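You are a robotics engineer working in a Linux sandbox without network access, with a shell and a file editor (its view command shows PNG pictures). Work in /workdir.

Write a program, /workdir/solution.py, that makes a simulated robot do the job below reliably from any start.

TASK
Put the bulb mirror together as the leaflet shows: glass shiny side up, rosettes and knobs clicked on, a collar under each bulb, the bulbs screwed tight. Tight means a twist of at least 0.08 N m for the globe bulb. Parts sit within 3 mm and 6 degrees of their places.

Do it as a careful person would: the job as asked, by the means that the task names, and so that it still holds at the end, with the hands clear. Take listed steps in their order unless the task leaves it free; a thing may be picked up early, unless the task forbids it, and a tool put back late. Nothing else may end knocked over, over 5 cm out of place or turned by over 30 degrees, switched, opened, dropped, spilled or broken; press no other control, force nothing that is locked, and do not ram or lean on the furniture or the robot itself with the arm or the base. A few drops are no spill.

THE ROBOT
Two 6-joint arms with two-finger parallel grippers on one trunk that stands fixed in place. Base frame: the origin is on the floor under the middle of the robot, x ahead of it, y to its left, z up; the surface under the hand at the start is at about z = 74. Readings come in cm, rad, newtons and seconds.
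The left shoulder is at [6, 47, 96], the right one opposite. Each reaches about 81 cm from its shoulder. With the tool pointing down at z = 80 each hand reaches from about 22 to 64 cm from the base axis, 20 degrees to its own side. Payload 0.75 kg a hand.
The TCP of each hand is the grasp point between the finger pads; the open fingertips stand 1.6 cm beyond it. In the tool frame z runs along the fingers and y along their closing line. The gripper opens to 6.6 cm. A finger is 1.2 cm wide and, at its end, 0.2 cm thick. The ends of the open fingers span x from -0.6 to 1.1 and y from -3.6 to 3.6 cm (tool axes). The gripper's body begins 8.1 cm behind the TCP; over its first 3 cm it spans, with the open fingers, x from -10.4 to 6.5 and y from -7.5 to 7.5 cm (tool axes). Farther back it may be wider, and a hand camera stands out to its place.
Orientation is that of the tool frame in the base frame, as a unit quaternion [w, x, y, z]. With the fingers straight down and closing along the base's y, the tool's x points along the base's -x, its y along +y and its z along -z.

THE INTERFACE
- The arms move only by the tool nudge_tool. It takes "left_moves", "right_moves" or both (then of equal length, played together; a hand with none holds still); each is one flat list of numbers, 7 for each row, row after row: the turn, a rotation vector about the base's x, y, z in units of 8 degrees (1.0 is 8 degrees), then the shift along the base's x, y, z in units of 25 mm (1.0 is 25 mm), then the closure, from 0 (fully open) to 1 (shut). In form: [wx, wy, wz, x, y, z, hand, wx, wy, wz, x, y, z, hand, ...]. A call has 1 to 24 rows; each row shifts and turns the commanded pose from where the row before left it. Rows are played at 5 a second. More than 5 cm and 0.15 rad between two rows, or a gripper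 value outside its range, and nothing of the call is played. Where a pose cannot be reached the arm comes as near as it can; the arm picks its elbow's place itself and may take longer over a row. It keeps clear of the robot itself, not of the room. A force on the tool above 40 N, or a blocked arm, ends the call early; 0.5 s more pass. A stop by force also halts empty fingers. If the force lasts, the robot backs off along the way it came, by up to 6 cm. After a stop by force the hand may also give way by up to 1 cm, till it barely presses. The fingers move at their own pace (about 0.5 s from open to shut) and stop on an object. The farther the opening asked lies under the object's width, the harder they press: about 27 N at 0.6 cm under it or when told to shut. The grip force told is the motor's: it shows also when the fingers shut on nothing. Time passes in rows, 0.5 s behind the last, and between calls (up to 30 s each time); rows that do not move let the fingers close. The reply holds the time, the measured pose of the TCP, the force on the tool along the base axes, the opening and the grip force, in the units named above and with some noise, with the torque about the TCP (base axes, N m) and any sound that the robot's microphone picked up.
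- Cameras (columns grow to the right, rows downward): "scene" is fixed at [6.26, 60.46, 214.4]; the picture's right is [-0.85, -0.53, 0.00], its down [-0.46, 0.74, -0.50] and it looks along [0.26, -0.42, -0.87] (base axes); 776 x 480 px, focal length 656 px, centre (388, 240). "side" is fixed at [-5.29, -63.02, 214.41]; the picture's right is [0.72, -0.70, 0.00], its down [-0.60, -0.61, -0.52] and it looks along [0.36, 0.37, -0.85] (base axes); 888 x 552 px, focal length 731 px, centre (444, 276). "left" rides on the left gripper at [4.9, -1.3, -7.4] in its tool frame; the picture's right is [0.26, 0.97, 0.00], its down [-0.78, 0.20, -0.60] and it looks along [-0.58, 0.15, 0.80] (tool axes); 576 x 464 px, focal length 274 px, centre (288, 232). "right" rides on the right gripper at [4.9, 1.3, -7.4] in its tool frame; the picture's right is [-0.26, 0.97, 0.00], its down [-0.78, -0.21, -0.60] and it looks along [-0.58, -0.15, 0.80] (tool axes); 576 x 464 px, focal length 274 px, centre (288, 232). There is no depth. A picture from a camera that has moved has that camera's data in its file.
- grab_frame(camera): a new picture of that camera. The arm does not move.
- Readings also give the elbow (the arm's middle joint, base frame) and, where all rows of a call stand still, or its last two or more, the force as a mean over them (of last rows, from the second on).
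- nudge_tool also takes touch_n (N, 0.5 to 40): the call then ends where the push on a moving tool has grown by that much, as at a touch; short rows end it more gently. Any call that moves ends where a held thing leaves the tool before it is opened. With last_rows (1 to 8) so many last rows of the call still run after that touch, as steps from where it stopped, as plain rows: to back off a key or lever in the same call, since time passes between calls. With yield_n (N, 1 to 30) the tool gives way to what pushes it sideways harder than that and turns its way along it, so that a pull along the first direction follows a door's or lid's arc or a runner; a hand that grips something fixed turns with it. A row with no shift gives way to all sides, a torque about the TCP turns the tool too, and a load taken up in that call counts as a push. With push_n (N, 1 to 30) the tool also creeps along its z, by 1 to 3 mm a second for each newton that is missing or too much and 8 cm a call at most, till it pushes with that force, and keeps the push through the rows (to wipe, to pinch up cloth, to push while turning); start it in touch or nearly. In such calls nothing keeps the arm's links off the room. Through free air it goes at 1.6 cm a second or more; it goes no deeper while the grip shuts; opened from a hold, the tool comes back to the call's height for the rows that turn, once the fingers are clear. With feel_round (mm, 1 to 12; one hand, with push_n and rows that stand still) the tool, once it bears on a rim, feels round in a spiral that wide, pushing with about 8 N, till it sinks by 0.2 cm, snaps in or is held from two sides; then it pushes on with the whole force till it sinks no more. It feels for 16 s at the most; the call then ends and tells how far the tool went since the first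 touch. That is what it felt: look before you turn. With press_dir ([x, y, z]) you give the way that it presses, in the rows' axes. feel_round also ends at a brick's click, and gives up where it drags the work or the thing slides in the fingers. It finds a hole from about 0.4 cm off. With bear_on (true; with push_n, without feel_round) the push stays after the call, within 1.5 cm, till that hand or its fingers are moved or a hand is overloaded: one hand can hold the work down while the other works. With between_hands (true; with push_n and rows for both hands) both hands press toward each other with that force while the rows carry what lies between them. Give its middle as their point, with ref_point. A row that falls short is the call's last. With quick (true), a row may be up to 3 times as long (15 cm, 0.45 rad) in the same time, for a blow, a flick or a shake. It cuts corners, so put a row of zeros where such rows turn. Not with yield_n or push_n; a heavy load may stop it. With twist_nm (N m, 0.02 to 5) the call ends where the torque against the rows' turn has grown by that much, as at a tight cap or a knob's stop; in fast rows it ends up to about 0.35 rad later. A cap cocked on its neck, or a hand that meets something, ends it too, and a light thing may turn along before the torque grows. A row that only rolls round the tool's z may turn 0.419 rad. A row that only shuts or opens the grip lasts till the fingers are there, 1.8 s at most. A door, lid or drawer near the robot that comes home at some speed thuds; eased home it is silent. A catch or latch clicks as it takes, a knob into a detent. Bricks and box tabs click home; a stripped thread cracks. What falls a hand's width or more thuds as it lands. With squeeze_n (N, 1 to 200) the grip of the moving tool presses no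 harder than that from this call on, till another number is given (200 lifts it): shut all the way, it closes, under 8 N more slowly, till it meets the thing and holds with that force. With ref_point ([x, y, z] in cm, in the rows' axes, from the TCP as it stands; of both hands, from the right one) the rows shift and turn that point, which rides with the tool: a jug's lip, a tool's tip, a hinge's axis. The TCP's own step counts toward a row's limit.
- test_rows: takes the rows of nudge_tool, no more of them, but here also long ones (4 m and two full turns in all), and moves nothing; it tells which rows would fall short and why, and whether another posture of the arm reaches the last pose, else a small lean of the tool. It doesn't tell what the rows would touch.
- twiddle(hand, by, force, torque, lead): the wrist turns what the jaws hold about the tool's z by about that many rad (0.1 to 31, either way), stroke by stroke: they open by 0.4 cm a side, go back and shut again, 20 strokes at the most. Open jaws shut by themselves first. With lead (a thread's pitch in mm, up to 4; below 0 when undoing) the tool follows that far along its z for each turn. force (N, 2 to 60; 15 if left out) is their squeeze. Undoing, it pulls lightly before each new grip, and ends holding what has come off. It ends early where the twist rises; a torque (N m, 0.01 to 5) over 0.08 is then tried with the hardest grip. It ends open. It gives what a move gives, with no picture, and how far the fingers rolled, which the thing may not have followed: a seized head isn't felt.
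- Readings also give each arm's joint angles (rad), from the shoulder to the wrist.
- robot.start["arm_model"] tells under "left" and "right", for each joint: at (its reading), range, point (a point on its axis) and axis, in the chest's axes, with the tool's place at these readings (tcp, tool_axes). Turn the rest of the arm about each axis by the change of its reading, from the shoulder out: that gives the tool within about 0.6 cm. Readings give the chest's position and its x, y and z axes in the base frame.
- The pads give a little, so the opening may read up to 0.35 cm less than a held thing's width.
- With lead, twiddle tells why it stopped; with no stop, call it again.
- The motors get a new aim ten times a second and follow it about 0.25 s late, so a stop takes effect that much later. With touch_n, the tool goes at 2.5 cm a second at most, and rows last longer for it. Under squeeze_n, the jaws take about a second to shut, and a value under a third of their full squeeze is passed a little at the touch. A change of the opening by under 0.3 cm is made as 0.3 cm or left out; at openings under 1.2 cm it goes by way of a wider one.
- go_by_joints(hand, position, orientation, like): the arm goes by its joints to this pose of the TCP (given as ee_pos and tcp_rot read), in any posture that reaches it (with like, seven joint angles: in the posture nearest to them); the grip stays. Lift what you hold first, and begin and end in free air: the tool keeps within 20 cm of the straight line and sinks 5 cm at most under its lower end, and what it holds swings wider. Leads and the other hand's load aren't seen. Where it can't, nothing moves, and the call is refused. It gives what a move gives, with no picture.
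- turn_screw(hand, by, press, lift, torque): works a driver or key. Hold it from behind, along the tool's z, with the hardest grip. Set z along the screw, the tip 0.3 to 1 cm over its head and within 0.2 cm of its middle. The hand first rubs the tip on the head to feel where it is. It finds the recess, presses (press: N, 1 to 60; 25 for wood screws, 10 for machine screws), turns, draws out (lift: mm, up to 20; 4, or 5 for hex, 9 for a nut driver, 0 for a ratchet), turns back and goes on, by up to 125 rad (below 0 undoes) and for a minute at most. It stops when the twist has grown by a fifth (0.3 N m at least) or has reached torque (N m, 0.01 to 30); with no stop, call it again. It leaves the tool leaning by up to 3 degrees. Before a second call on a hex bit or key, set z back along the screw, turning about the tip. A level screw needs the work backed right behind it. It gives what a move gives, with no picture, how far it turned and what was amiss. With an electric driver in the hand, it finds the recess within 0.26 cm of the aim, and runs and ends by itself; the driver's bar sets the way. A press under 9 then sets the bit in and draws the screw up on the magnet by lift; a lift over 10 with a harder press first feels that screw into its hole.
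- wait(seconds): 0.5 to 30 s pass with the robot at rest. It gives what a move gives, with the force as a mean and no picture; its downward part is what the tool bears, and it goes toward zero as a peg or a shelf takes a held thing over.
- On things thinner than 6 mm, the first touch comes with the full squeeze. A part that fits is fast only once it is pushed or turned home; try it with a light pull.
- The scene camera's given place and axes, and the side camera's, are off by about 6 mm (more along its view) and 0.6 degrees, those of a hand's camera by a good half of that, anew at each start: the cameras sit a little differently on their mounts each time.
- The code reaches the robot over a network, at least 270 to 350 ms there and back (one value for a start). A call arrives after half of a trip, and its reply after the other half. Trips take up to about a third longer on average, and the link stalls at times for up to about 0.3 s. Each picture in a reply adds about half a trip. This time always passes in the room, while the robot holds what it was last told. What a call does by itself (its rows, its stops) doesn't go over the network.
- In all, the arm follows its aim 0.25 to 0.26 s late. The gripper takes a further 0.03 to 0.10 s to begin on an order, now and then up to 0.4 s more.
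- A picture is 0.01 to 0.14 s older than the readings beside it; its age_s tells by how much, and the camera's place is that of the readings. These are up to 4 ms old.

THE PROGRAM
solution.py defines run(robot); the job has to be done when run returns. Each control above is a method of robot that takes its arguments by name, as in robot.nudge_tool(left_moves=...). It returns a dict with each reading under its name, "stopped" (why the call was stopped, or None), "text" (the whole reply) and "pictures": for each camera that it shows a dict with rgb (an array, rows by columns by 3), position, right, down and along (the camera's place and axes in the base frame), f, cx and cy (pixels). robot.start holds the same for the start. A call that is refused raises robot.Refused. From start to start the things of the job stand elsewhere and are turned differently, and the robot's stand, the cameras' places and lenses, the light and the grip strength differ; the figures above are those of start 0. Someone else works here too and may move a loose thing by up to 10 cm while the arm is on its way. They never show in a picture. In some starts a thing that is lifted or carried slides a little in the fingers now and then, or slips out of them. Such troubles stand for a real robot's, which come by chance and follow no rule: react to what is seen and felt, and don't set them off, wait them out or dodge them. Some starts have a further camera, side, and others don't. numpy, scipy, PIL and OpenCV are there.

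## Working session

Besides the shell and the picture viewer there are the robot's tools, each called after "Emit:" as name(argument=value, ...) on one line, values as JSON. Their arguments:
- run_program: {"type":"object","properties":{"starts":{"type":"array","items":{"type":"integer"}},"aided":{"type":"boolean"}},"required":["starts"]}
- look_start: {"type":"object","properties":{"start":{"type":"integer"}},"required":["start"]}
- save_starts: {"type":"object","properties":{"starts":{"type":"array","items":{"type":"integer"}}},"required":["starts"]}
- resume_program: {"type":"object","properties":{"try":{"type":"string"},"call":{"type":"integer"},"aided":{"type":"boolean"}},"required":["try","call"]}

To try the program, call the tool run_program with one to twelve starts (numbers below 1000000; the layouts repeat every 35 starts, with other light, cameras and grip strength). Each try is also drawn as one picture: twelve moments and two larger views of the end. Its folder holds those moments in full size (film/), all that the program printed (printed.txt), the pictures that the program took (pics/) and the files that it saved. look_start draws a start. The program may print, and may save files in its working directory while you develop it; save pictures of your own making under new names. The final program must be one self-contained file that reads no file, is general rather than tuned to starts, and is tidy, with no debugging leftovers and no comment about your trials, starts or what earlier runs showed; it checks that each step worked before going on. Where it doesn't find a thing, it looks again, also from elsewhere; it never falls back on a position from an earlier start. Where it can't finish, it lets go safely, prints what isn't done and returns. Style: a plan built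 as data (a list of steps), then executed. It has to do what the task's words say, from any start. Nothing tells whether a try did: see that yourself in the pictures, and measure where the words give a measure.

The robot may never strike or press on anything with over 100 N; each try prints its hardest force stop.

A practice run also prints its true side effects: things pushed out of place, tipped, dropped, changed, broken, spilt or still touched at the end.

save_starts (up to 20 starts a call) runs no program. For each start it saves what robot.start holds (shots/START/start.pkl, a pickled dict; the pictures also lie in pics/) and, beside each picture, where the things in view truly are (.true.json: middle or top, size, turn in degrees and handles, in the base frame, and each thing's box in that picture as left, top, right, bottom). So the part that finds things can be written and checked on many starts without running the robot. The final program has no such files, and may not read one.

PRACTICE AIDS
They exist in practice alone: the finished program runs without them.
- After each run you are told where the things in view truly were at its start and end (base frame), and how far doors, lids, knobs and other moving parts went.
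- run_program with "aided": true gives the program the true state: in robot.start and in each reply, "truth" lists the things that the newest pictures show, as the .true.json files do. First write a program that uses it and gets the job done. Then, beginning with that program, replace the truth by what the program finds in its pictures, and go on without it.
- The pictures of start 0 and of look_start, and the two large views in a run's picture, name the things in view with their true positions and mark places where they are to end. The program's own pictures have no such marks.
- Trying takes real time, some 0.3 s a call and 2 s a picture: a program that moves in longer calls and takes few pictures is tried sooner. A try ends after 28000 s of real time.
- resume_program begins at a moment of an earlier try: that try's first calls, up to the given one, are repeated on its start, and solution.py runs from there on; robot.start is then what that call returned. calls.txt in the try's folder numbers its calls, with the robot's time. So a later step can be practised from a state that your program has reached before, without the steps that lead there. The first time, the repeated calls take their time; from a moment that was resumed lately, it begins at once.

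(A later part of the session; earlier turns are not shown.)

```bash
cd /workdir; ls dev dev/src; wc -l dev/src/*; cat cfg.json dev/cfg.json 2>/dev/null
```

```text
dev:
__pycache__
ba0.pkl
ba0.py
build.py
cfg.json
core.py
e1.py
ed.py
fing.py
fing2.py
h0.py
ih.py
k2.py
kin0.py
kin1.py
lib0.py
lint.py
p0.py
p1.py
p10.py
p11.py
p12.py
p2.py
p3.py
p4.py
p40.py
p41.py
p42.py
p43.py
p5.py
p6.py
p7.py
p8.py
p9.py
parts.pkl
q1.py
q10.py
q11.py
q12.py
q13.py
q14.py
q15.py
q2.py
q20.py
q21.py
q22.py
q23.py
q24.py
q25.py
q3.py
q4.py
q5.py
q6.py
q7.py
q8.py
q9.py
src
src_bak1
src_bak2
t1.py
t2.py
t3.py
t4.py
t5.py
t6.py
u.py
vv.py
w.py
worlds.pkl
x0.py
x1.py
x2.py
x3.py
x30.py
x4.py
x5.py
x6.py
x7.py
x8.py
x9.py

dev/src:
a_base.py
b_arm.py
c_vision.py
c_vision2.py
d_eyes.py
e_table.py
f_routes.py
g_hands.py
h_parts.py
i_glass.py
j_plan.py
   236 dev/src/a_base.py
   306 dev/src/b_arm.py
   360 dev/src/c_vision.py
   256 dev/src/c_vision2.py
   123 dev/src/d_eyes.py
   192 dev/src/e_table.py
   218 dev/src/f_routes.py
   160 dev/src/g_hands.py
   360 dev/src/h_parts.py
   191 dev/src/i_glass.py
    71 dev/src/j_plan.py
  2473 total
{"49":{"at":["031_start49",167]},"44":{"at":["031_start44",171]},"53":{"at":["031_start53",116]}}
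```

```bash
cd /workdir/dev; cat src/a_base.py src/b_arm.py
```

```text
"""Assembles the bulb mirror: glass, rosettes, collars, bulbs and knobs, in the leaflet's order.

Lengths are in cm and angles in rad unless a name says otherwise. Both arms and all cameras are
calibrated against the mirror's frame, whose shape is known, and every later picture of the frame
refines that calibration.
"""
import copy
import itertools
from collections import Counter
from contextlib import suppress
from dataclasses import dataclass
from functools import cache, partial

import cv2
import numpy as np
from scipy.spatial.transform import Rotation

cv2.setNumThreads(1)
DEG = np.pi / 180
UP = np.array([0.0, 0.0, 1.0])


class Trouble(Exception):
    """A step did not work out; the message says how."""


# ---------------------------------------------------------------- geometry

def norm(v):
    return float(np.linalg.norm(v))


def unit(v):
    return np.asarray(v, float) / max(norm(v), 1e-9)


def rot(vector):
    return cv2.Rodrigues(np.asarray(vector, float))[0]


def rot_about(i, j, angles):
    """Rotations that turn axis i toward axis j, for one angle or an array of them."""
    R = np.zeros(np.shape(angles) + (3, 3))
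    R[..., i, i] = R[..., j, j] = np.cos(angles)
    R[..., j, i] = np.sin(angles)
    R[..., i, j], R[..., 3 - i - j, 3 - i - j] = -R[..., j, i], 1
    return R


rot_x, rot_y, rot_z = partial(rot_about, 1, 2), partial(rot_about, 2, 0), partial(rot_about, 0, 1)


def turn_of(matrix):
    return Rotation.from_matrix(matrix).as_rotvec()


def angle_between(a, b):
    return float(np.arccos(np.clip(unit(a) @ unit(b), -1, 1)))


def wrap(a):
    return (a + np.pi) % (2 * np.pi) - np.pi


def ramp(values, nought, one):
    return np.clip((values - nought) / (one - nought), 0, 1)


def heading(v):
    return float(np.arctan2(v[1], v[0]))


def level(azimuth):
    return np.array([np.cos(azimuth), np.sin(azimuth), 0.0])


def swing(start, end):
    """The smallest rotation that takes one direction to another."""
    cross = np.cross(start, end)
    return rot((unit(cross) if norm(cross) > 1e-9 else np.array([1.0, 0, 0])) * angle_between(start, end))


def tool_axes(azimuth, lean=0.0, roll=0.0):
    """Fingers pointing down, their tips swung out by lean toward azimuth, then rolled."""
    return rot_z(azimuth) @ rot_y(np.pi - lean) @ rot_z(roll)


class Pose:
    """A place p and a rotation R, or arrays of them."""

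    def __init__(self, p=(0, 0, 0), R=np.eye(3)):
        self.p, self.R = np.array(p, float), np.array(R, float)

    def __matmul__(self, other):
        return Pose(self.p + (self.R @ other.p[..., None])[..., 0], self.R @ other.R)

    def __call__(self, points):
        return np.asarray(points) @ self.R.swapaxes(-1, -2) + (self.p[..., None, :] if self.p.ndim > 1 else self.p)

    def __getitem__(self, index):
        return Pose(self.p[index], self.R[index])

    def inverse(self):
        return Pose(-self.R.T @ self.p, self.R.T)

    def shifted(self, shift):
        return Pose(self.p + shift, self.R)

    def moved(self, step):
        return Pose(self.p + step[:3], rot(step[3:]) @ self.R)

    def step_to(self, other):
        return np.concatenate([other.p - self.p, turn_of(other.R @ self.R.T)])


def pose_with(point, place, R):
    """The pose with this rotation that puts one of its own points at a place."""
    return Pose(place - R @ point, R)


def stacked(poses):
    return Pose([pose.p for pose in poses], [pose.R for pose in poses])


def ring(radius, z, centre=(0, 0), count=32):
    a = np.linspace(0, 2 * np.pi, count, endpoint=False)
    return np.column_stack([centre[0] + radius * np.cos(a), centre[1] + radius * np.sin(a), np.full(count, z)])


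def lathe(profile, centre=(0, 0), count=32):
    return np.vstack([ring(radius, z, centre, count) for radius, z in profile])


def box(xs, ys, zs):
    return np.array(list(itertools.product(xs, ys, zs)), float)


# ---------------------------------------------------------------- the kit's measures

TABLE_Z = 74.0
MAT_Z, MAT_HALF = 74.8, (15.4, 10.35)
PLATE_Z = 77.22
PLATE_HALF = (14.5, 18.0)
SOCKET_Z, SOCKET_R = 79.4, 1.22
SOCKETS = [(u, v) for u in (11.0, 2.5, -6.0) for v in (14.8, -14.8)]
SEAT_Z, WALL_Z = 78.4, 78.8
GLASS_U, GLASS_HALF, GLASS_THICK, GLASS_RACK_Z = 2.5, 9.5, 0.4, 76.6
CORNERS = [(1, 1), (1, -1), (-1, 1), (-1, -1)]
PIN_OFFSET = 10.1
PINS = [(GLASS_U + a * PIN_OFFSET, b * PIN_OFFSET) for a, b in CORNERS]
SHAFTS = [(-12.0, 4.5), (-12.0, -4.5)]

RACK_RAILS = [box((-7.6, 7.6), (y - 1, y + 1), (MAT_Z, GLASS_RACK_Z)) for y in (-4.75, 4.75)]
GLOBE_Z, GLOBE_R, THREAD_PITCH = 5.45, 2.25, .3
LYING_TILT = 71 * DEG
GLOBE_PROFILE = [(GLOBE_R * np.cos(a), GLOBE_Z + GLOBE_R * np.sin(a)) for a in np.linspace(-90, 90, 17) * DEG]
ROSETTE_PROFILE = [(1.5, 0), (1.5, .9), (1.4, 1.09), (1.15, 1.25), (.7, 1.38), (.1, 1.44)]
KNOB_PROFILE = [(1.4, 0), (1.4, 1.76), (1.26, 1.9)]


class Kind:
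    """A turned part: convex pieces given as (radius, height) profiles, and the shade in which it stands out.

    Its rim is an edge that shows inside its outline. The pads take it at grip_z over its base,
    with the fingertips no lower than tip_z.
    """

    def __init__(self, name, shade, pieces, middle, rim=None, grip_z=0.0, tip_z=0.0):
        self.name, self.shade, self.grip_z, self.tip_z = name, shade, grip_z, tip_z
        self.solids = [lathe(piece) for piece in pieces]
        self.radius, self.height = np.vstack(pieces).max(0)
        self.rim = ring(*rim, count=48) if rim else np.zeros((0, 3))
        self.middle = np.array([0, 0, middle])
        self.ball = self.radius if pieces[0] is GLOBE_PROFILE else (self.radius + np.hypot(self.radius, middle)) / 2


BULB = Kind("bulb", "white", [GLOBE_PROFILE, [(.69, 2.15), (1.69, 4.1)], [(.25, 0), (.68, .58), (.68, 2.15)]], GLOBE_Z)
GLOBE = Kind("globe", "white", [GLOBE_PROFILE], GLOBE_Z)
COLLAR = Kind("collar", "gold", [[(2.1, 0), (2.1, 2.2)]], 1.1, (2.1, 2.2), 1.35, .4)
ROSETTE = Kind("rosette", "gold", [ROSETTE_PROFILE], .65, (1.5, .9), .55, .15)
WHITE_KNOB = Kind("white knob", "white", [KNOB_PROFILE], .95, KNOB_PROFILE[-1], 1.1, .45)
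ORANGE_KNOB = Kind("orange knob", "orange", [KNOB_PROFILE], .95, KNOB_PROFILE[-1], 1.1, .45)
STAND = Kind("stand", "brown", [[(1.38, 0), (1.38, 1.8)]], .9, (1.38, 1.8))


@dataclass(frozen=True)
class Slot:
    """A place on the frame for a part, whose base first touches there at the height top and is home at home.

    The part may be let go as far as slack over its home; one that clicks has to be pushed there.
    """
    kind: Kind
    at: tuple
    top: float
    home: float
    slack: float = .2
    clicks: bool = True

    def pose(self, frame):
        return Pose(frame((*self.at, self.home)))


ROSETTE_SLOTS = [Slot(ROSETTE, at, 79.6, WALL_Z) for at in PINS]
COLLAR_SLOTS = [Slot(COLLAR, at, SOCKET_Z, PLATE_Z, .8, False) for at in SOCKETS]
BULB_SLOTS = [Slot(BULB, at, SOCKET_Z, 78.35, .4, False) for at in SOCKETS]
KNOB_SLOTS = [Slot(WHITE_KNOB, SHAFTS[0], 78.3, PLATE_Z), Slot(ORANGE_KNOB, SHAFTS[1], 78.3, PLATE_Z)]
ALL_SLOTS = ROSETTE_SLOTS + COLLAR_SLOTS + BULB_SLOTS + KNOB_SLOTS
TIGHT_Z = 77.45


@dataclass(eq=False)
class Part:
    """A part at a pose; match tells how well the pictures bear that out."""
    kind: Kind
    pose: Pose
    match: float = 1.0

    @property
    def centre(self):
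        return self.pose(self.kind.middle)

    @property
    def axis(self):
        return self.pose.R[:, 2]

    @property
    def solids(self):
        return [self.pose(solid) for solid in self.kind.solids]

    def seen_from(self, pose):
        """The same part in the frame in which its own frame has this pose."""
        return Part(self.kind, pose @ self.pose, self.match)


def part_at(kind, centre, axis=UP):
    return Part(kind, Pose(centre - unit(axis) * kind.middle[2], swing(UP, axis)))

# ---------------------------------------------------------------- the arms

JOINTS = [0, 1, 3, 4, 5, 6]
ELBOW_CRANK = 0.1974
STRETCHED = np.array([0, 1.15, .6, 0, .5, 0])
OPENING = 6.6
SLACK = np.array([6.5, 12.0, 7.0, 3.5, 3.0, 4.0]) / 1000
GIVE_PER_NM = np.array([12.0, 4.0, 5.0, 12.0, 6.0, 20.0]) / 1000
SAG_PER_NM = np.array([0.0, 2.6, 2.7, 0.0, 4.0, 0.0]) / 1000


class Arm:
    """Kinematics and motion of one arm. Joint angles are those of a right arm; a left one is mirrored."""

    def __init__(self, robot, name):
        self.robot, self.name = robot, name
        model = robot.start["arm_model"][name]
        points = np.array(model["point"])
        self.side = 1 if name == "left" else -1
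        self.mirror = np.array([-self.side, 1, 1, -self.side, 1, -self.side])
        self.shoulder = points[1] + robot.start["chest position"]
        self.upper, self.fore = norm(points[3] - points[1]), norm(points[5] - points[3])
        self.hand = norm(np.array(model["tcp"]) - points[5])
        self.limits = np.array(model["range"])[JOINTS]
        self.errors = np.zeros(21)
        self.closure = 0.0
        self.astray = False
        self.heard = ""
        self.load = None
        self.read(robot.start)
        self.command = self.joints.copy()
        self.bias = -self.sag(self.joints)

    def read(self, reply):
        quaternion = np.roll(reply[self.name + "_tcp_rot"], -1)
        self.reading = Pose(reply[self.name + "_ee_pos"], Rotation.from_quat(quaternion).as_matrix())
        self.joints = np.array(reply[self.name + "_joint angles"])[JOINTS] * self.mirror
        for _ in range(2):
            miss = self.forward(self.joints).step_to(self.reading) / [.02, .02, .02, .001, .001, .001]
            rate = self.jacobian(self.joints) / np.array([.02, .02, .02, .001, .001, .001])[:, None]
            self.joints = self.joints + np.linalg.solve(rate.T @ rate + np.eye(6) / .003 ** 2, rate.T @ miss)
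        self.width = reply[self.name + "_width"]
        self.twist = reply[self.name + "_moment"][2]

    def links(self, q):
        """Elbow, wrist, the forearm's axes and the tool's axes at these joint angles."""
        waist = rot_z(q[0])
        elbow = self.shoulder + waist @ rot_y(q[1] + ELBOW_CRANK)[:, 2] * self.upper
        forearm = waist @ rot_y(q[1] + q[2]) @ rot_z(q[3])
        return elbow, elbow + forearm[:, 2] * self.fore, forearm, forearm @ rot_y(q[4]) @ rot_z(q[5])

    def forward(self, q):
        _, wrist, _, R = self.links(q)
        return Pose(wrist + R[:, 2] * self.hand, R)

    def jacobian(self, q):
        elbow, wrist, forearm, R = self.links(q)
        across = rot_z(q[0])[:, 1]
        axes = np.array([UP, across, across, forearm[:, 2], forearm[:, 1], R[:, 2]])
        levers = wrist + R[:, 2] * self.hand - np.array([self.shoulder, self.shoulder, elbow, wrist, wrist, wrist])
        return np.vstack([np.cross(axes, levers).T, axes.T])

    def inverse(self, pose):
        """Joint angles for a pose or an array of poses, with the wrist bent forward; nan where out of reach."""
        x, y, z = np.moveaxis(pose.p - pose.R[..., 2] * self.hand - self.shoulder, -1, 0)
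        cosine = (x * x + y * y + z * z - self.upper ** 2 - self.fore ** 2) / (2 * self.upper * self.fore)
        bend, waist = np.arccos(np.where(abs(cosine) < 1, cosine, np.nan)), np.arctan2(y, x)
        pitch = np.arctan2(np.hypot(x, y), z) - np.arctan2(self.fore * np.sin(bend), self.upper + self.fore * cosine)
        M = (rot_z(waist) @ rot_y(pitch + bend)).swapaxes(-1, -2) @ pose.R
        return np.stack([waist, pitch - ELBOW_CRANK, bend + ELBOW_CRANK, np.arctan2(M[..., 1, 2], M[..., 0, 2]),
                         np.arccos(np.clip(M[..., 2, 2], -1, 1)), np.arctan2(M[..., 2, 1], -M[..., 2, 0])], -1)

    def strain(self, poses):
        """How awkward each of these poses is for the arm; infinite where it is out of the question."""
        q = self.inverse(self.base_error(self.errors).inverse() @ poses)
        readings = q - self.joint_errors(STRETCHED, self.errors)
        rooms = np.minimum(readings - self.limits[:, 0], self.limits[:, 1] - readings)
        shares = np.array([ramp(q[..., 2] - ELBOW_CRANK, .75, .25), ramp(q[..., 4], .6, .12),
                           ramp(rooms[..., 1], .15, .02), ramp(rooms[..., 2:].min(-1), .5, .13)])
        cost = np.tensordot([4, 6, 3, 3], shares ** 2, 1) + .2 * q[..., 3] ** 2 + .08 * q[..., 5] ** 2
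        return np.where(np.all(shares < 1, axis=0), cost, np.inf)

    def weight_torques(self, q):
        """What the arm's own weight puts on its joints, in N m."""
        elbow, wrist, forearm, R = self.links(q)
        out = level(q[0])
        masses = np.array([(self.shoulder + elbow) / 2, (elbow + wrist) / 2, wrist + R[:, 2] * 7])
        hand_arm = np.cross(masses[2] - wrist, -UP)
        return 0.088 * np.array([0, (masses - self.shoulder).sum(0) @ out, (masses[1:] - elbow).sum(0) @ out,
                                 hand_arm @ forearm[:, 2], hand_arm @ forearm[:, 1], 0])

    def sag(self, q):
        return -SAG_PER_NM * self.weight_torques(q)

    def joint_errors(self, q, errors):
        return errors[:6] + np.array([0, errors[6], errors[7], errors[8], errors[8], 0]) * self.weight_torques(q)

    def base_error(self, errors):
        R = rot(errors[12:15])
        return Pose(self.shoulder + errors[9:12] - R @ self.shoulder, R)

    def true_pose(self, q, errors=None):
        """Where the tool really is when the motors read q."""
        errors = self.errors if errors is None else errors
        return self.base_error(errors) @ self.forward(q + self.joint_errors(q, errors))

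    @property
    def pose(self):
        return self.true_pose(self.joints)

    def postures(self, pose):
        """All motor readings at which the tool really has this pose."""
        q = self.inverse(self.base_error(self.errors).inverse() @ pose)
        flipped = np.array([*q[:3], wrap(q[3] + np.pi), -q[4], wrap(q[5] + np.pi)])
        found = [q - self.joint_errors(q, self.errors) for q in (q, flipped) if q[2] > ELBOW_CRANK + .12]
        return [q for q in found if np.all(q > self.limits[:, 0]) and np.all(q < self.limits[:, 1])]

    def solve(self, pose, near=None):
        """The posture nearest to the given one, or else the one with the wrist bent forward; None if there is none."""
        return min(self.postures(pose), default=None,
                   key=lambda q: -q[4] if near is None else abs(q - near)[3:] @ (2, 1, .5))

    def call(self, control, **options):
        reply = getattr(self.robot, control)(**options)
        self.read(reply)
        return reply

    def rows(self, commands):
        """The rows that take the commanded pose through these joint commands."""
        poses = [self.forward(q) for q in (self.command, *commands)]
        steps = [a.step_to(b) for a, b in zip(poses, poses[1:])]
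        return np.array([[*(step[3:] / (8 * DEG)), *(step[:3] / 2.5), self.closure] for step in steps])

    def resync(self):
        """After the robot has moved the commanded pose by itself, takes it to be where the arm rests."""
        self.command = self.joints + self.sag(self.joints)
        self.bias, self.astray = np.zeros(6), True

    def commands_for(self, path):
        """Joint commands for a dense list of joint angles, allowing for sag and friction, and the slack they end with."""
        slack = self.command - self.joints - self.sag(self.joints) - self.bias
        commands, anchor = [self.command], self.joints
        for q in path:
            gone = q - anchor
            moving = abs(gone) > .0004
            slack = np.where(moving, np.sign(gone) * SLACK * np.minimum(1, .5 + abs(gone) / .004), slack)
            anchor = np.where(moving, q, anchor)
            command = q + self.sag(q) + self.bias + slack
            command[2] = max(command[2], ELBOW_CRANK + .08)
            commands.append(np.clip(command, self.limits[:, 0] + .005, self.limits[:, 1] - .005))
        return np.array(commands), slack

    def clock(self, commands, speed):
        """How many rows have passed at each of these commands."""
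        poses = [self.forward(c) for c in commands]
        steps = np.array([a.step_to(b) for a, b in zip(poses, poses[1:])])
        cost = np.max([np.linalg.norm(steps[:, :3], axis=1) / min(4.5, speed / 5),
                       np.linalg.norm(steps[:, 3:], axis=1) / min(.125, speed / 60),
                       abs(np.diff(commands, axis=0)).max(1) / .25], axis=0)
        return np.concatenate([[0], np.cumsum(cost + 1e-6)])

    def learn_bias(self, before, slack):
        tension = self.command - self.joints - self.sag(self.joints) - self.bias
        moved = (abs(self.joints - before) > .004) & (abs(slack) > .9 * SLACK)
        self.bias = self.bias + np.where(moved, .7 * (tension - slack), tension - np.clip(tension, -SLACK, SLACK))

    def follow(self, path, speed=20.0, **options):
        return follow({self: path}, speed, **options)

    def line(self, start, end, near):
        """Joint angles along the straight way between two poses, or None if the arm cannot keep to it."""
        step = start.step_to(end)
        count = int(max(norm(step[:3]) / 1.5, norm(step[3:]) / .08)) + 1
        path = []
        for share in np.arange(1, count + 1) / count:
            q = self.solve(start.moved(step * share), near)
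            if q is None or abs(q - near).max() > .7:
                return None
            path.append(q)
            near = q
        return path

    def chain(self, poses, q):
        """Joint angles from q along straight ways through these poses, or None."""
        path = [q]
        for start, end in zip(poses, poses[1:]):
            piece = self.line(start, end, path[-1])
            if piece is None:
                return None
            path += piece
        return path

    def move(self, *poses, speed=20.0, **options):
        path = self.chain([self.pose, *poses], self.joints)
        if path is None:
            raise Trouble(f"the {self.name} arm cannot reach {np.round(poses[-1].p)}")
        return self.follow(path[1:], speed, **options)

    def sweep(self, q, speed=20.0, **options):
        return self.follow(blend(self.joints, q), speed, **options)

    def point_rates(self, point, q):
        """How a point of the tool's frame moves with each joint."""
        rates = self.jacobian(q)
        return rates[:3] + np.cross(rates[3:].T, self.true_pose(q).R @ point).T

    def creeping(self, point, target):
        """Joint angles that take a point of the tool's frame to a target nearby, by the three joints that do it most finely."""
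        q, path, start = self.joints.copy(), [], self.pose(point)
        for goal in np.linspace(start, target, int(norm(target - start) / .2) + 3)[1:]:
            q[:3] += np.linalg.solve(self.point_rates(point, q)[:, :3], goal - self.true_pose(q)(point))
            path.append(q.copy())

    def creep(self, point, target, speed=4.0, **options):
        return self.follow(self.creeping(point, target), speed, **options)

    def slide(self, point, place, depth):
        """Takes a point of the tool's frame across to a place, while the shoulder alone presses it lightly down."""
        path = self.creeping(point, np.append(place[:2], self.pose(point)[2]))
        path[:, 1] -= depth / self.point_rates(point, self.joints)[2, 1] * np.minimum(np.linspace(0, 2, len(path) + 1)[1:], 1)
        return self.follow(path, 2.5, loaded=True)

    def lean_on(self, point, force):
        """Adds this much force (N) at a point of the tool's frame to what the tool presses with."""
        change = GIVE_PER_NM * (self.point_rates(point, self.joints).T @ force) / 100
        rows = self.rows([self.command + change * share for share in (.5, 1)])
        self.command = self.command + change
        return play({self: rows})

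    def relax(self):
        """Stops pressing, without moving."""
        command = self.joints + self.sag(self.joints) + self.bias
        rows = self.rows([(self.command + command) / 2, command])
        self.command = command
        return play({self: rows})

    def aim(self, point, target, within=.15, tries=2):
        """Creeps until a point of the tool's frame is at a target, more closely across than up and down."""
        for _ in range(tries):
            if norm((self.pose(point) - target) * (1, 1, .4)) < within:
                break
            self.creep(point, target)

    def feel(self, width_mm, force):
        """Feels round for a hole or a pin below the load, and pushes down into it with this force."""
        reply = self.call("nudge_tool", **{self.name + "_moves": self.rows([self.command] * 3).ravel().tolist()},
                          feel_round=width_mm, push_n=force, press_dir=[0, 0, -1])
        self.heard += reply.get("heard", "")
        self.resync()

    def jump(self, q):
        """Goes to these joint angles by the robot's own way through free air."""
        command = q + self.sag(q)
        pose, like = self.forward(command), np.zeros(7)
        like[JOINTS] = command * self.mirror
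        self.call("go_by_joints", hand=self.name, position=pose.p.tolist(), like=like.tolist(),
                  orientation=np.roll(Rotation.from_matrix(pose.R).as_quat(), 1).tolist())
        self.command, self.bias, self.astray = command, np.zeros(6), False

    def grip(self, width, squeeze=None):
        self.closure = float(np.clip(1 - width / OPENING, 0, 1))
        options = {} if squeeze is None else {"squeeze_n": squeeze}
        return play({self: self.rows([self.command] * (1 if squeeze is None else 3))}, **options)


def blend(start, end):
    """Joint angles in even steps between two postures."""
    return list(np.linspace(start, end, int(abs(end - start).max() / .05) + 2)[1:])


def play(rows, **options):
    """Plays rows on one arm or on both together and returns the last reply; a stop is a Trouble."""
    arms = list(rows)
    for first in range(0, len(rows[arms[0]]), 24):
        moves = {arm.name + "_moves": rows[arm][first:first + 24].ravel().tolist() for arm in arms}
        reply = arms[0].robot.nudge_tool(**moves, **options)
        for arm in arms:
            arm.read(reply)
            arm.heard += reply.get("heard", "")
            if reply["stopped"] or "out of reach" in reply["text"]:
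                arm.resync()
        if reply["stopped"]:
            raise Trouble(reply["stopped"])
    return reply


def follow(paths, speed, loaded=False, **options):
    """Takes one arm, or both in step, along dense lists of joint angles."""
    plans = {arm: (*arm.commands_for(path), arm.joints) for arm, path in paths.items()}
    clocks = {arm: arm.clock(plan[0], speed) for arm, plan in plans.items()}
    needed = max(clock[-1] for clock in clocks.values())
    shares = np.ones(int(np.ceil(needed)) + (2 if needed > 2.5 else 0))
    if len(shares) > 3:
        shares[[0, -2, -1]] = .55, .7, .3
    shares = np.cumsum(shares) / shares.sum()
    rows = {arm: arm.rows(np.column_stack([np.interp(shares * clock[-1], clock, joint) for joint in plans[arm][0].T]))
            for arm, clock in clocks.items()}
    for arm, plan in plans.items():
        arm.command = plan[0][-1]
    reply = play(rows, **options)
    for arm, (_, slack, before) in plans.items():
        if not loaded:
            arm.learn_bias(before, slack)
    return reply
```

```bash
cd /workdir/dev; cat src/h_parts.py
```

```text
# ---------------------------------------------------------------- picking and placing

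LEAST_TURNS, MOST_TURNS = 2.9, 4.4
SEEKING = [np.zeros(3)] * 3 + [level(turn * 144 * DEG) * .18 for turn in range(5)]


class Fitter(Hands):
    """Takes the loose parts to their slots."""

    hop = None

    def fit(self, slot):
        """Brings a part to its slot, by way of other places where one hand cannot do it."""
        table = self.table
        for _ in range(8):
            parts = self.sure_parts(slot.kind)
            place = slot.pose(self.eyes.frame).p
            in_the_way = [part for part in parts if norm((part.centre - place)[:2]) < 2 * slot.kind.radius]
            for part in in_the_way:
                if norm((part.pose.p - place)[:2]) < .35 and part.pose.p[2] < slot.home + .35 and part.axis[2] > .99:
                    table.loose.remove(part)
                    table.placed[slot] = slot.home
                    return
            hop = plan_hop(table, self.arms, in_the_way or parts, slot, grips_of(slot.kind))
            if slot.kind is BULB and (hop is None or hop.cost > HARD_ROUTE):
                hop = plan_hop(table, self.arms, in_the_way or parts, slot, grips_of(BULB) + skew_grips())
            self.hop = hop
            if hop is None:
                raise Trouble(f"no {slot.kind.name} is within reach")
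            if self.pick(hop):
                self.put(hop, [hop.site])
            if slot in table.placed:
                return
        raise Trouble(f"the {slot.kind.name} does not get to its place")

    def free_hands(self):
        """Puts aside what a hand still holds and draws both hands up; tells whether a part was put aside."""
        put_aside = False
        for arm in self.arms:
            if arm.load and arm.width > self.hop.grip.width - 1:
                put_aside = self.put_aside(self.hop)
            arm.load = None
            if arm.pose.p[2] < 88:
                self.let_go(arm, min(OPENING, arm.width + 1.2))
            arm.grip(OPENING, 200)
        return put_aside

    def put_aside(self, hop):
        """Sets the held part down at a free place, or else lowers it onto whatever is under it."""
        arm, table = hop.arm, self.table
        sites = [site for site in stopovers(table, table.ground(), hop.part.kind) if site.slot not in (hop.goal, hop.site.slot or hop.goal)]
        with suppress(Trouble):
            arm.move(arm.pose.shifted(UP * 2.5), speed=4, loaded=True)
            self.put(hop, sites + [Site(hop.part.pose)] * bool(hop.part.kind is not BULB or hop.part.axis[2] < .9))
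            return True
        if arm.load and arm.width > hop.grip.width - 1:
            points = arm.pose(np.vstack([finger_points(arm.width), *arm.load.solids]))
            arm.move(arm.pose.shifted(-UP * (points[:, 2] - table.ground().around(points)[:, 0]).min()), speed=4, loaded=True)
        return False

    def way_in(self, arm, pose, opening, ground):
        """The direction from which the hand comes to a pose: partly along its fingers, where there is room."""
        slanted = unit(UP - pose.R[:, 2])
        costs = efforts(arm, stacked([pose.shifted(slanted * out) for out in (0, 1, 2, 3.5, 5, 7)]), ground, opening)
        return slanted if costs[1:].max() <= costs[0] + 1 else UP

    def pick(self, hop):
        """Takes up a part. If it lies otherwise than was thought, notes that instead and returns False."""
        arm, part, grip, table = hop.arm, hop.part, hop.grip, self.table
        hold = Pose(R=rot_z(hop.spin)) @ grip.pose
        way = self.way_in(arm, part.pose @ hold, grip.opening, table.ground(without=part))
        arm.closure = 1 - grip.opening / OPENING
        self.go(arm, arm.solve((part.pose @ hold).shifted(way * 6.5)))
        view = self.look(arm)
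        table.loose.remove(part)
        seen = self.find_again(view, part)
        pose = Pose(seen.pose.p, swing(part.axis, seen.axis) @ part.pose.R) @ hold
        elsewhere = norm(seen.centre - part.centre) > .7 or angle_between(seen.axis, part.axis) > 12 * DEG
        if elsewhere or not arm.chain([arm.pose, pose.shifted(way * 1.5), pose], arm.joints):
            table.loose.append(Part(seen.kind, seen.pose, float(not elsewhere)))
            return False
        arm.move(pose.shifted(way * 1.5), speed=10)
        arm.move(pose, speed=4)
        arm.aim(TIP, pose(TIP), within=.14, tries=2)
        arm.grip(0, 15 if part.kind is BULB else 20)
        if hop.goal.clicks:
            arm.grip(0, 200)
        if not grip.width - .8 < arm.width < (grip.width + grip.opening) / 2:
            raise Trouble(f"the fingers did not close on the {part.kind.name}")
        if part.kind is BULB and abs(part.pose.p[2] - MAT_Z) < .4 and part.axis[2] > .9:
            table.loose.append(Part(STAND, Pose((*seen.pose.p[:2], MAT_Z))))
        arm.load = between_fingers(seen.seen_from(arm.pose.inverse()), grip)
        arm.creep(arm.load.pose.p, arm.pose(arm.load.pose.p) + UP * 3.0, loaded=True)
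        self.eyes.doubt_frame(.2 * (seen.pose.p[2] > PLATE_Z - .5))
        self.check_load(arm, grip)
        return True

    def find_again(self, view, part):
        """A part as a picture from close by shows it."""
        upright = part.axis[2] > .999
        tilt = .015 if upright or part.kind is BULB else .1
        spread = np.diag(np.array([.3, .3, .1 if upright else .25, tilt, tilt, tilt]) ** 2)
        seen = fit_part([view], part, spread=spread, wobble=.02, reaches=(.6, .4, .3, .2, .12, .08), by_shade=part.kind is not BULB)
        if seen.match < .45:
            raise Trouble(f"the {part.kind.name} is no longer where it was")
        return part_at(part.kind, seen.centre) if upright else seen

    def check_load(self, arm, grip):
        """Sees how the part really sits in the fingers, and tells whether the picture bears that out."""
        if arm.width < grip.width - 1:
            raise Trouble(f"the {arm.load.kind.name} has slipped out")
        view = copy.copy(self.look(arm))
        view.hidden = np.zeros_like(view.hidden)
        seen = fit_load(view, arm.load, grip)
        if seen.match > .35:
            arm.load = seen
        return seen.match > .35

    def put(self, hop, sites):
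        """Sets the held part down at the easiest of these sites, and into its slot if it has one."""
        arm, grip, table, kind = hop.arm, hop.grip, self.table, hop.part.kind
        for attempt in range(4):
            site, over = self.carry(arm, grip, sites)
            slot, seen = site.slot, self.check_load(arm, grip)
            arm.move(over(.9), speed=6)
            if slot is None:
                arm.move(over(-.15), speed=3, loaded=True)
                break
            if not (self.check_load(arm, grip) or seen):
                raise Trouble(f"the {kind.name} cannot be made out in the fingers")
            arm.move(over(.4), speed=3)
            if self.set_in(arm, slot, feeling=attempt > 1) and self.sits_in(arm, slot, grip):
                break
            arm.relax()
            arm.move(over(2.6), speed=4, loaded=True)
            self.check_load(arm, grip)
        else:
            raise Trouble(f"the {kind.name} does not go into its place")
        part = arm.load.seen_from(arm.pose)
        if slot is hop.goal:
            table.placed[slot] = slot.home + .25 * slot.clicks
        elif slot:
            table.loose.append(Part(kind, slot.pose(self.eyes.frame)))
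        else:
            table.loose.append(table.at_rest(Part(kind, part.pose, float(part.axis[2] > .99))))
        self.let_go(arm, grip.opening)
        if slot is hop.goal and slot.clicks and "snap" in arm.heard:
            table.make_fast(slot)
        elif slot is hop.goal:
            self.confirm(slot, [self.look(arm)])

    def carry(self, arm, grip, sites):
        """Takes the held part over the easiest of these sites; gives that, and the tool's pose for a height over it."""
        poses = stacked([site.pose @ spun(arm.load.pose.inverse()) for site in sites])
        costs = efforts(arm, poses, self.table.ground(), grip.opening)
        if not np.isfinite(costs.min(initial=np.inf)):
            raise Trouble(f"the {arm.load.kind.name} cannot be set down as it is held")
        best = np.unravel_index(costs.argmin(), costs.shape)
        site, R, slot = sites[best[0]], poses[best].R, sites[best[0]].slot

        def over(height):
            goal = slot.pose(self.eyes.frame).shifted(UP * (slot.top - slot.home)) if slot else site.pose
            return pose_with(arm.load.pose.p, goal.p + UP * height, swing(R @ arm.load.axis, goal.R[:, 2]) @ R)

        self.go(arm, arm.solve(over(2.6)))
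        return site, over

    def sits_in(self, arm, slot, grip):
        """Whether the held part may be let go: it has clicked, or the picture does not show it askew or beside its place."""
        if slot.kind is COLLAR or slot.clicks and "snap" in arm.heard:
            return True
        arm.relax()
        if not self.check_load(arm, grip):
            return True
        part = arm.load.seen_from(arm.pose)
        return norm((part.pose.p - slot.pose(self.eyes.frame).p)[:2]) < .45 and angle_between(part.axis, UP) < 12 * DEG

    def confirm(self, slot, views):
        """Makes sure that the pictures show a slot's part at its place; if not, it counts as missing again."""
        if self.offset_in(slot, views) > (1.0 if slot.kind is BULB else .5):
            del self.table.placed[slot]
            raise Trouble(f"the {slot.kind.name} is not at its place")

    def press_home(self, slot):
        """Presses with the shut fingers on a part that sits on its pin, till it clicks."""
        part = Part(slot.kind, slot.pose(self.eyes.frame))
        poses = pose_with(TIP, part.pose(UP * (slot.kind.height + 1)), DOWNWARD)
        arm, best = self.easiest(poses, 0, 8 * (1 + DOWNWARD[:, 2, 2]))
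        arm.closure = 1
        self.go(arm, arm.solve(poses[best].shifted(UP * 2.5)))
        self.look(arm)
        top = slot.pose(self.eyes.frame)(UP * slot.kind.height)
        arm.move(pose_with(TIP, top + UP * 1.0, poses[best].R), speed=5)
        arm.aim(TIP, top + UP * .6)
        arm.heard = ""
        arm.creep(TIP, top - UP * .2, loaded=True)
        for _ in range(8):
            if "snap" not in arm.heard:
                arm.lean_on(TIP, -UP * 4)
        if "snap" in arm.heard:
            self.table.make_fast(slot)
        self.eyes.doubt_frame(.1)
        self.let_go(arm, 0)
        arm.grip(OPENING)
        if slot not in self.table.fast:
            self.confirm(slot, [self.look(arm)])
            raise Trouble(f"the {slot.kind.name} does not click")

    def easiest(self, poses, width, extra=0):
        """The arm that works best at one of these poses, and which pose that is."""
        costs = np.array([efforts(arm, poses, self.table.ground(), width) + extra for arm in self.arms])
        which, best = np.unravel_index(costs.argmin(), costs.shape)
        return self.arms[which], best

    def set_in(self, arm, slot, feeling):
        """Lowers the part onto its pin or into its hole, seeking that if need be; tells whether it went home."""
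        point, place = arm.load.pose.p, slot.pose(self.eyes.frame).p * (1, 1, 0)
        arm.heard = ""

        def below(z):
            return arm.pose(point)[2] < z

        def near(distance):
            return norm((arm.pose(point) - place)[:2]) < distance

        def clicked():
            return slot.clicks and "snap" in arm.heard

        def entered():
            return clicked() or below(slot.top - .33)

        arm.aim(point, place + UP * (slot.top + .4), within=.17)
        self.eyes.doubt_frame(.15)
        if slot.kind is BULB:
            arm.creep(point, place + UP * (slot.top - .9), speed=2, loaded=True)
        for offset in [] if slot.kind is BULB else SEEKING:
            arm.slide(point, place + offset, .45 + max(arm.pose(point)[2] - slot.top, 0))
            for _ in range(2):
                if not entered() and near(.15 + norm(offset)):
                    arm.lean_on(point, -UP * 3)
            if entered():
                break
        if feeling and not entered():
            arm.feel(4, 4)
            self.eyes.doubt_frame(.2)
        if not (clicked() or entered() and near(.5)):
            return False
        if not clicked() and not below(slot.home + .3):
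            arm.creep(point, arm.pose(point) * (1, 1, 0) + UP * (slot.home - .35), loaded=True)
        for _ in range(4 if slot.clicks else not below(slot.home + .2)):
            if not clicked() and not below(slot.home - .3):
                arm.lean_on(point, -UP * 4)
        return clicked() or below(slot.home + slot.slack) and not below(slot.home - .7)

    def let_go(self, arm, opening):
        """Opens the fingers and draws the hand up; where it catches on something, it tries again with them wide open."""
        arm.relax()
        part, arm.load = arm.load and arm.load.seen_from(arm.pose), None
        start = arm.pose
        for way in (self.way_in(arm, start, opening, self.table.ground(without=part)), UP, -start.R[:, 2]):
            arm.grip(opening, 200)
            arm.move(start.shifted(way * 5), speed=8, loaded=True)
            if norm(arm.pose.p - start.p - way * 5) < 2:
                return
            self.eyes.doubt_frame(.7)
            arm.move(start, speed=4, loaded=True)
            opening = OPENING
        raise Trouble(f"the {arm.name} hand does not come clear")

    def tighten(self, slot):
        """Turns a bulb clockwise, stroke by stroke, till the twist has risen and the fingers slip on it."""
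        table = self.table
        strokes = plan_strokes(table, self.arms, slot)
        if strokes is None:
            raise Trouble("no hand can turn the bulb")
        arm, grip, spins = strokes
        stroke, twists = (spins[-1] - spins[0]) / (2 * np.pi), []

        def at(spin):
            return Pose(self.eyes.frame((*slot.at, table.placed[slot])), rot_z(spin)) @ grip.pose

        arm.closure = 1 - grip.opening / OPENING
        self.go(arm, arm.solve(at(spins[-1]).shifted(UP * 5.5)))
        self.confirm(slot, [self.look(arm)])
        arm.move(at(spins[-1]), speed=7)
        while True:
            arm.aim(GLOBE_PAD, at(spins[-1])(GLOBE_PAD), within=.17, tries=1)
            arm.grip(0, 10)
            table.placed[slot] = max(TIGHT_Z + .01, table.placed[slot] - THREAD_PITCH * stroke)
            arm.move(*map(at, spins[-2::-1]), speed=25, loaded=True)
            twists.append(arm.twist)
            turns = len(twists) * stroke
            if turns > MOST_TURNS or turns > LEAST_TURNS and min(twists[-2:]) > np.median(twists[:-2]) + .11:
                break
            arm.grip(grip.opening, 200)
            arm.move(*map(at, spins[1:]), speed=25)
        self.eyes.doubt_frame(.2)
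        self.let_go(arm, grip.opening)
        if self.offset_in(slot, [self.look(arm)]) > .45:
            table.placed[slot] = (slot.home + TIGHT_Z) / 2
            raise Trouble("the bulb has not gone all the way down")
        table.make_fast(slot)

    def offset_in(self, slot, views):
        """How far the pictures show a slot's part from where it should be; infinite if they do not show it."""
        part = Part(slot.kind, Pose(self.eyes.frame((*slot.at, self.table.placed[slot]))))
        bulbs = [other for other in self.table.mounted() if other.kind is BULB and norm(other.centre - part.centre) > .1]
        views = [view.without([solid for other in bulbs for solid in other.solids
                               if norm(other.centre - view.pose.p) < norm(part.centre - view.pose.p)]) for view in views]
        seen = fit_part(views, Part(GLOBE, part.pose) if slot.kind is BULB else part, shift=.4, tilt=.02, wobble=.05)
        return norm(seen.centre - part.centre) if seen.match > .35 else np.inf

    def inspect(self):
        """Looks at the parts that lie loose in their slots; those that are not there count as missing again."""
        views = [view for view in self.look_round(FRAME_LOOKS) if view.registered]
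        if len(views) < 2:
            raise Trouble("the frame is not where it was")
        for slot in set(self.table.placed) - self.table.fast:
            with suppress(Trouble):
                self.confirm(slot, views)


def between_fingers(part, grip):
    """A part in the tool's frame, as the closed fingers centre and align it."""
    axis = part.axis if part.kind is BULB and grip.width > 2 else part.axis * (1, 0, 1)
    return part_at(part.kind, part.centre * (1, 0, 1), axis)


def fit_load(view, load, grip):
    """How a picture of the hand's own camera shows a part in its fingers."""
    def fitted(guess, lean, twist):
        spread = np.kron(np.eye(2), view.tool.R) * np.array([.25, .04, .25, twist, lean, twist])
        seen = fit_part([view], guess.seen_from(view.tool), spread=spread @ spread.T, wobble=.01,
                        reaches=(.45, .3, .2, .12, .08, .06), by_shade=False)
        return seen.seen_from(view.tool.inverse())

    def best_of(guesses, lean, twist):
        fits = []
        for guess in guesses:
            fits.append(fitted(guess, lean, twist))
            if fits[0].match > .7:
                break
        return max(fits, key=lambda fit: fit.match - .3 * angle_between(fit.axis, load.axis) - .1 * norm(fit.centre - load.centre))

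    if load.kind is not BULB or grip.width < 2:
        return best_of([part_at(load.kind, load.centre + UP * slide, rot_y(turn) @ load.axis)
                        for slide in (0, .5, -.5) for turn in (0, .4, -.4)], .08, .01)
    seen = best_of([part_at(BULB, load.centre + slide, load.axis) for slide in ((0, 0, 0), (0, 0, .6), (-.6, 0, 0), (.6, 0, 0))], .001, .001)
    for reach in (60 * DEG, 3 * DEG):
        turns = np.linspace(-reach, reach, 61)[:, None], np.linspace(-1, 1, 21) * min(reach, 20 * DEG)
        lean, twist = np.arctan2(seen.axis[0], seen.axis[2]) + turns[0], np.arcsin(seen.axis[1]) + turns[1]
        axes = (rot_y(lean) @ rot_x(-twist))[..., 2].reshape(-1, 3)
        change = np.arccos(np.clip(axes @ load.axis, -1, 1))
        evidence = neck_evidence(view, view.tool(seen.centre), axes @ view.tool.R.T)
        scores = evidence + 1.8 / (1 + (change / (7 * DEG)) ** 2) - .5 * change
        seen = fitted(part_at(BULB, seen.centre, axes[scores.argmax()]), .001, .001)
        seen.match *= evidence[scores.argmax()] > -.2
    return seen
```

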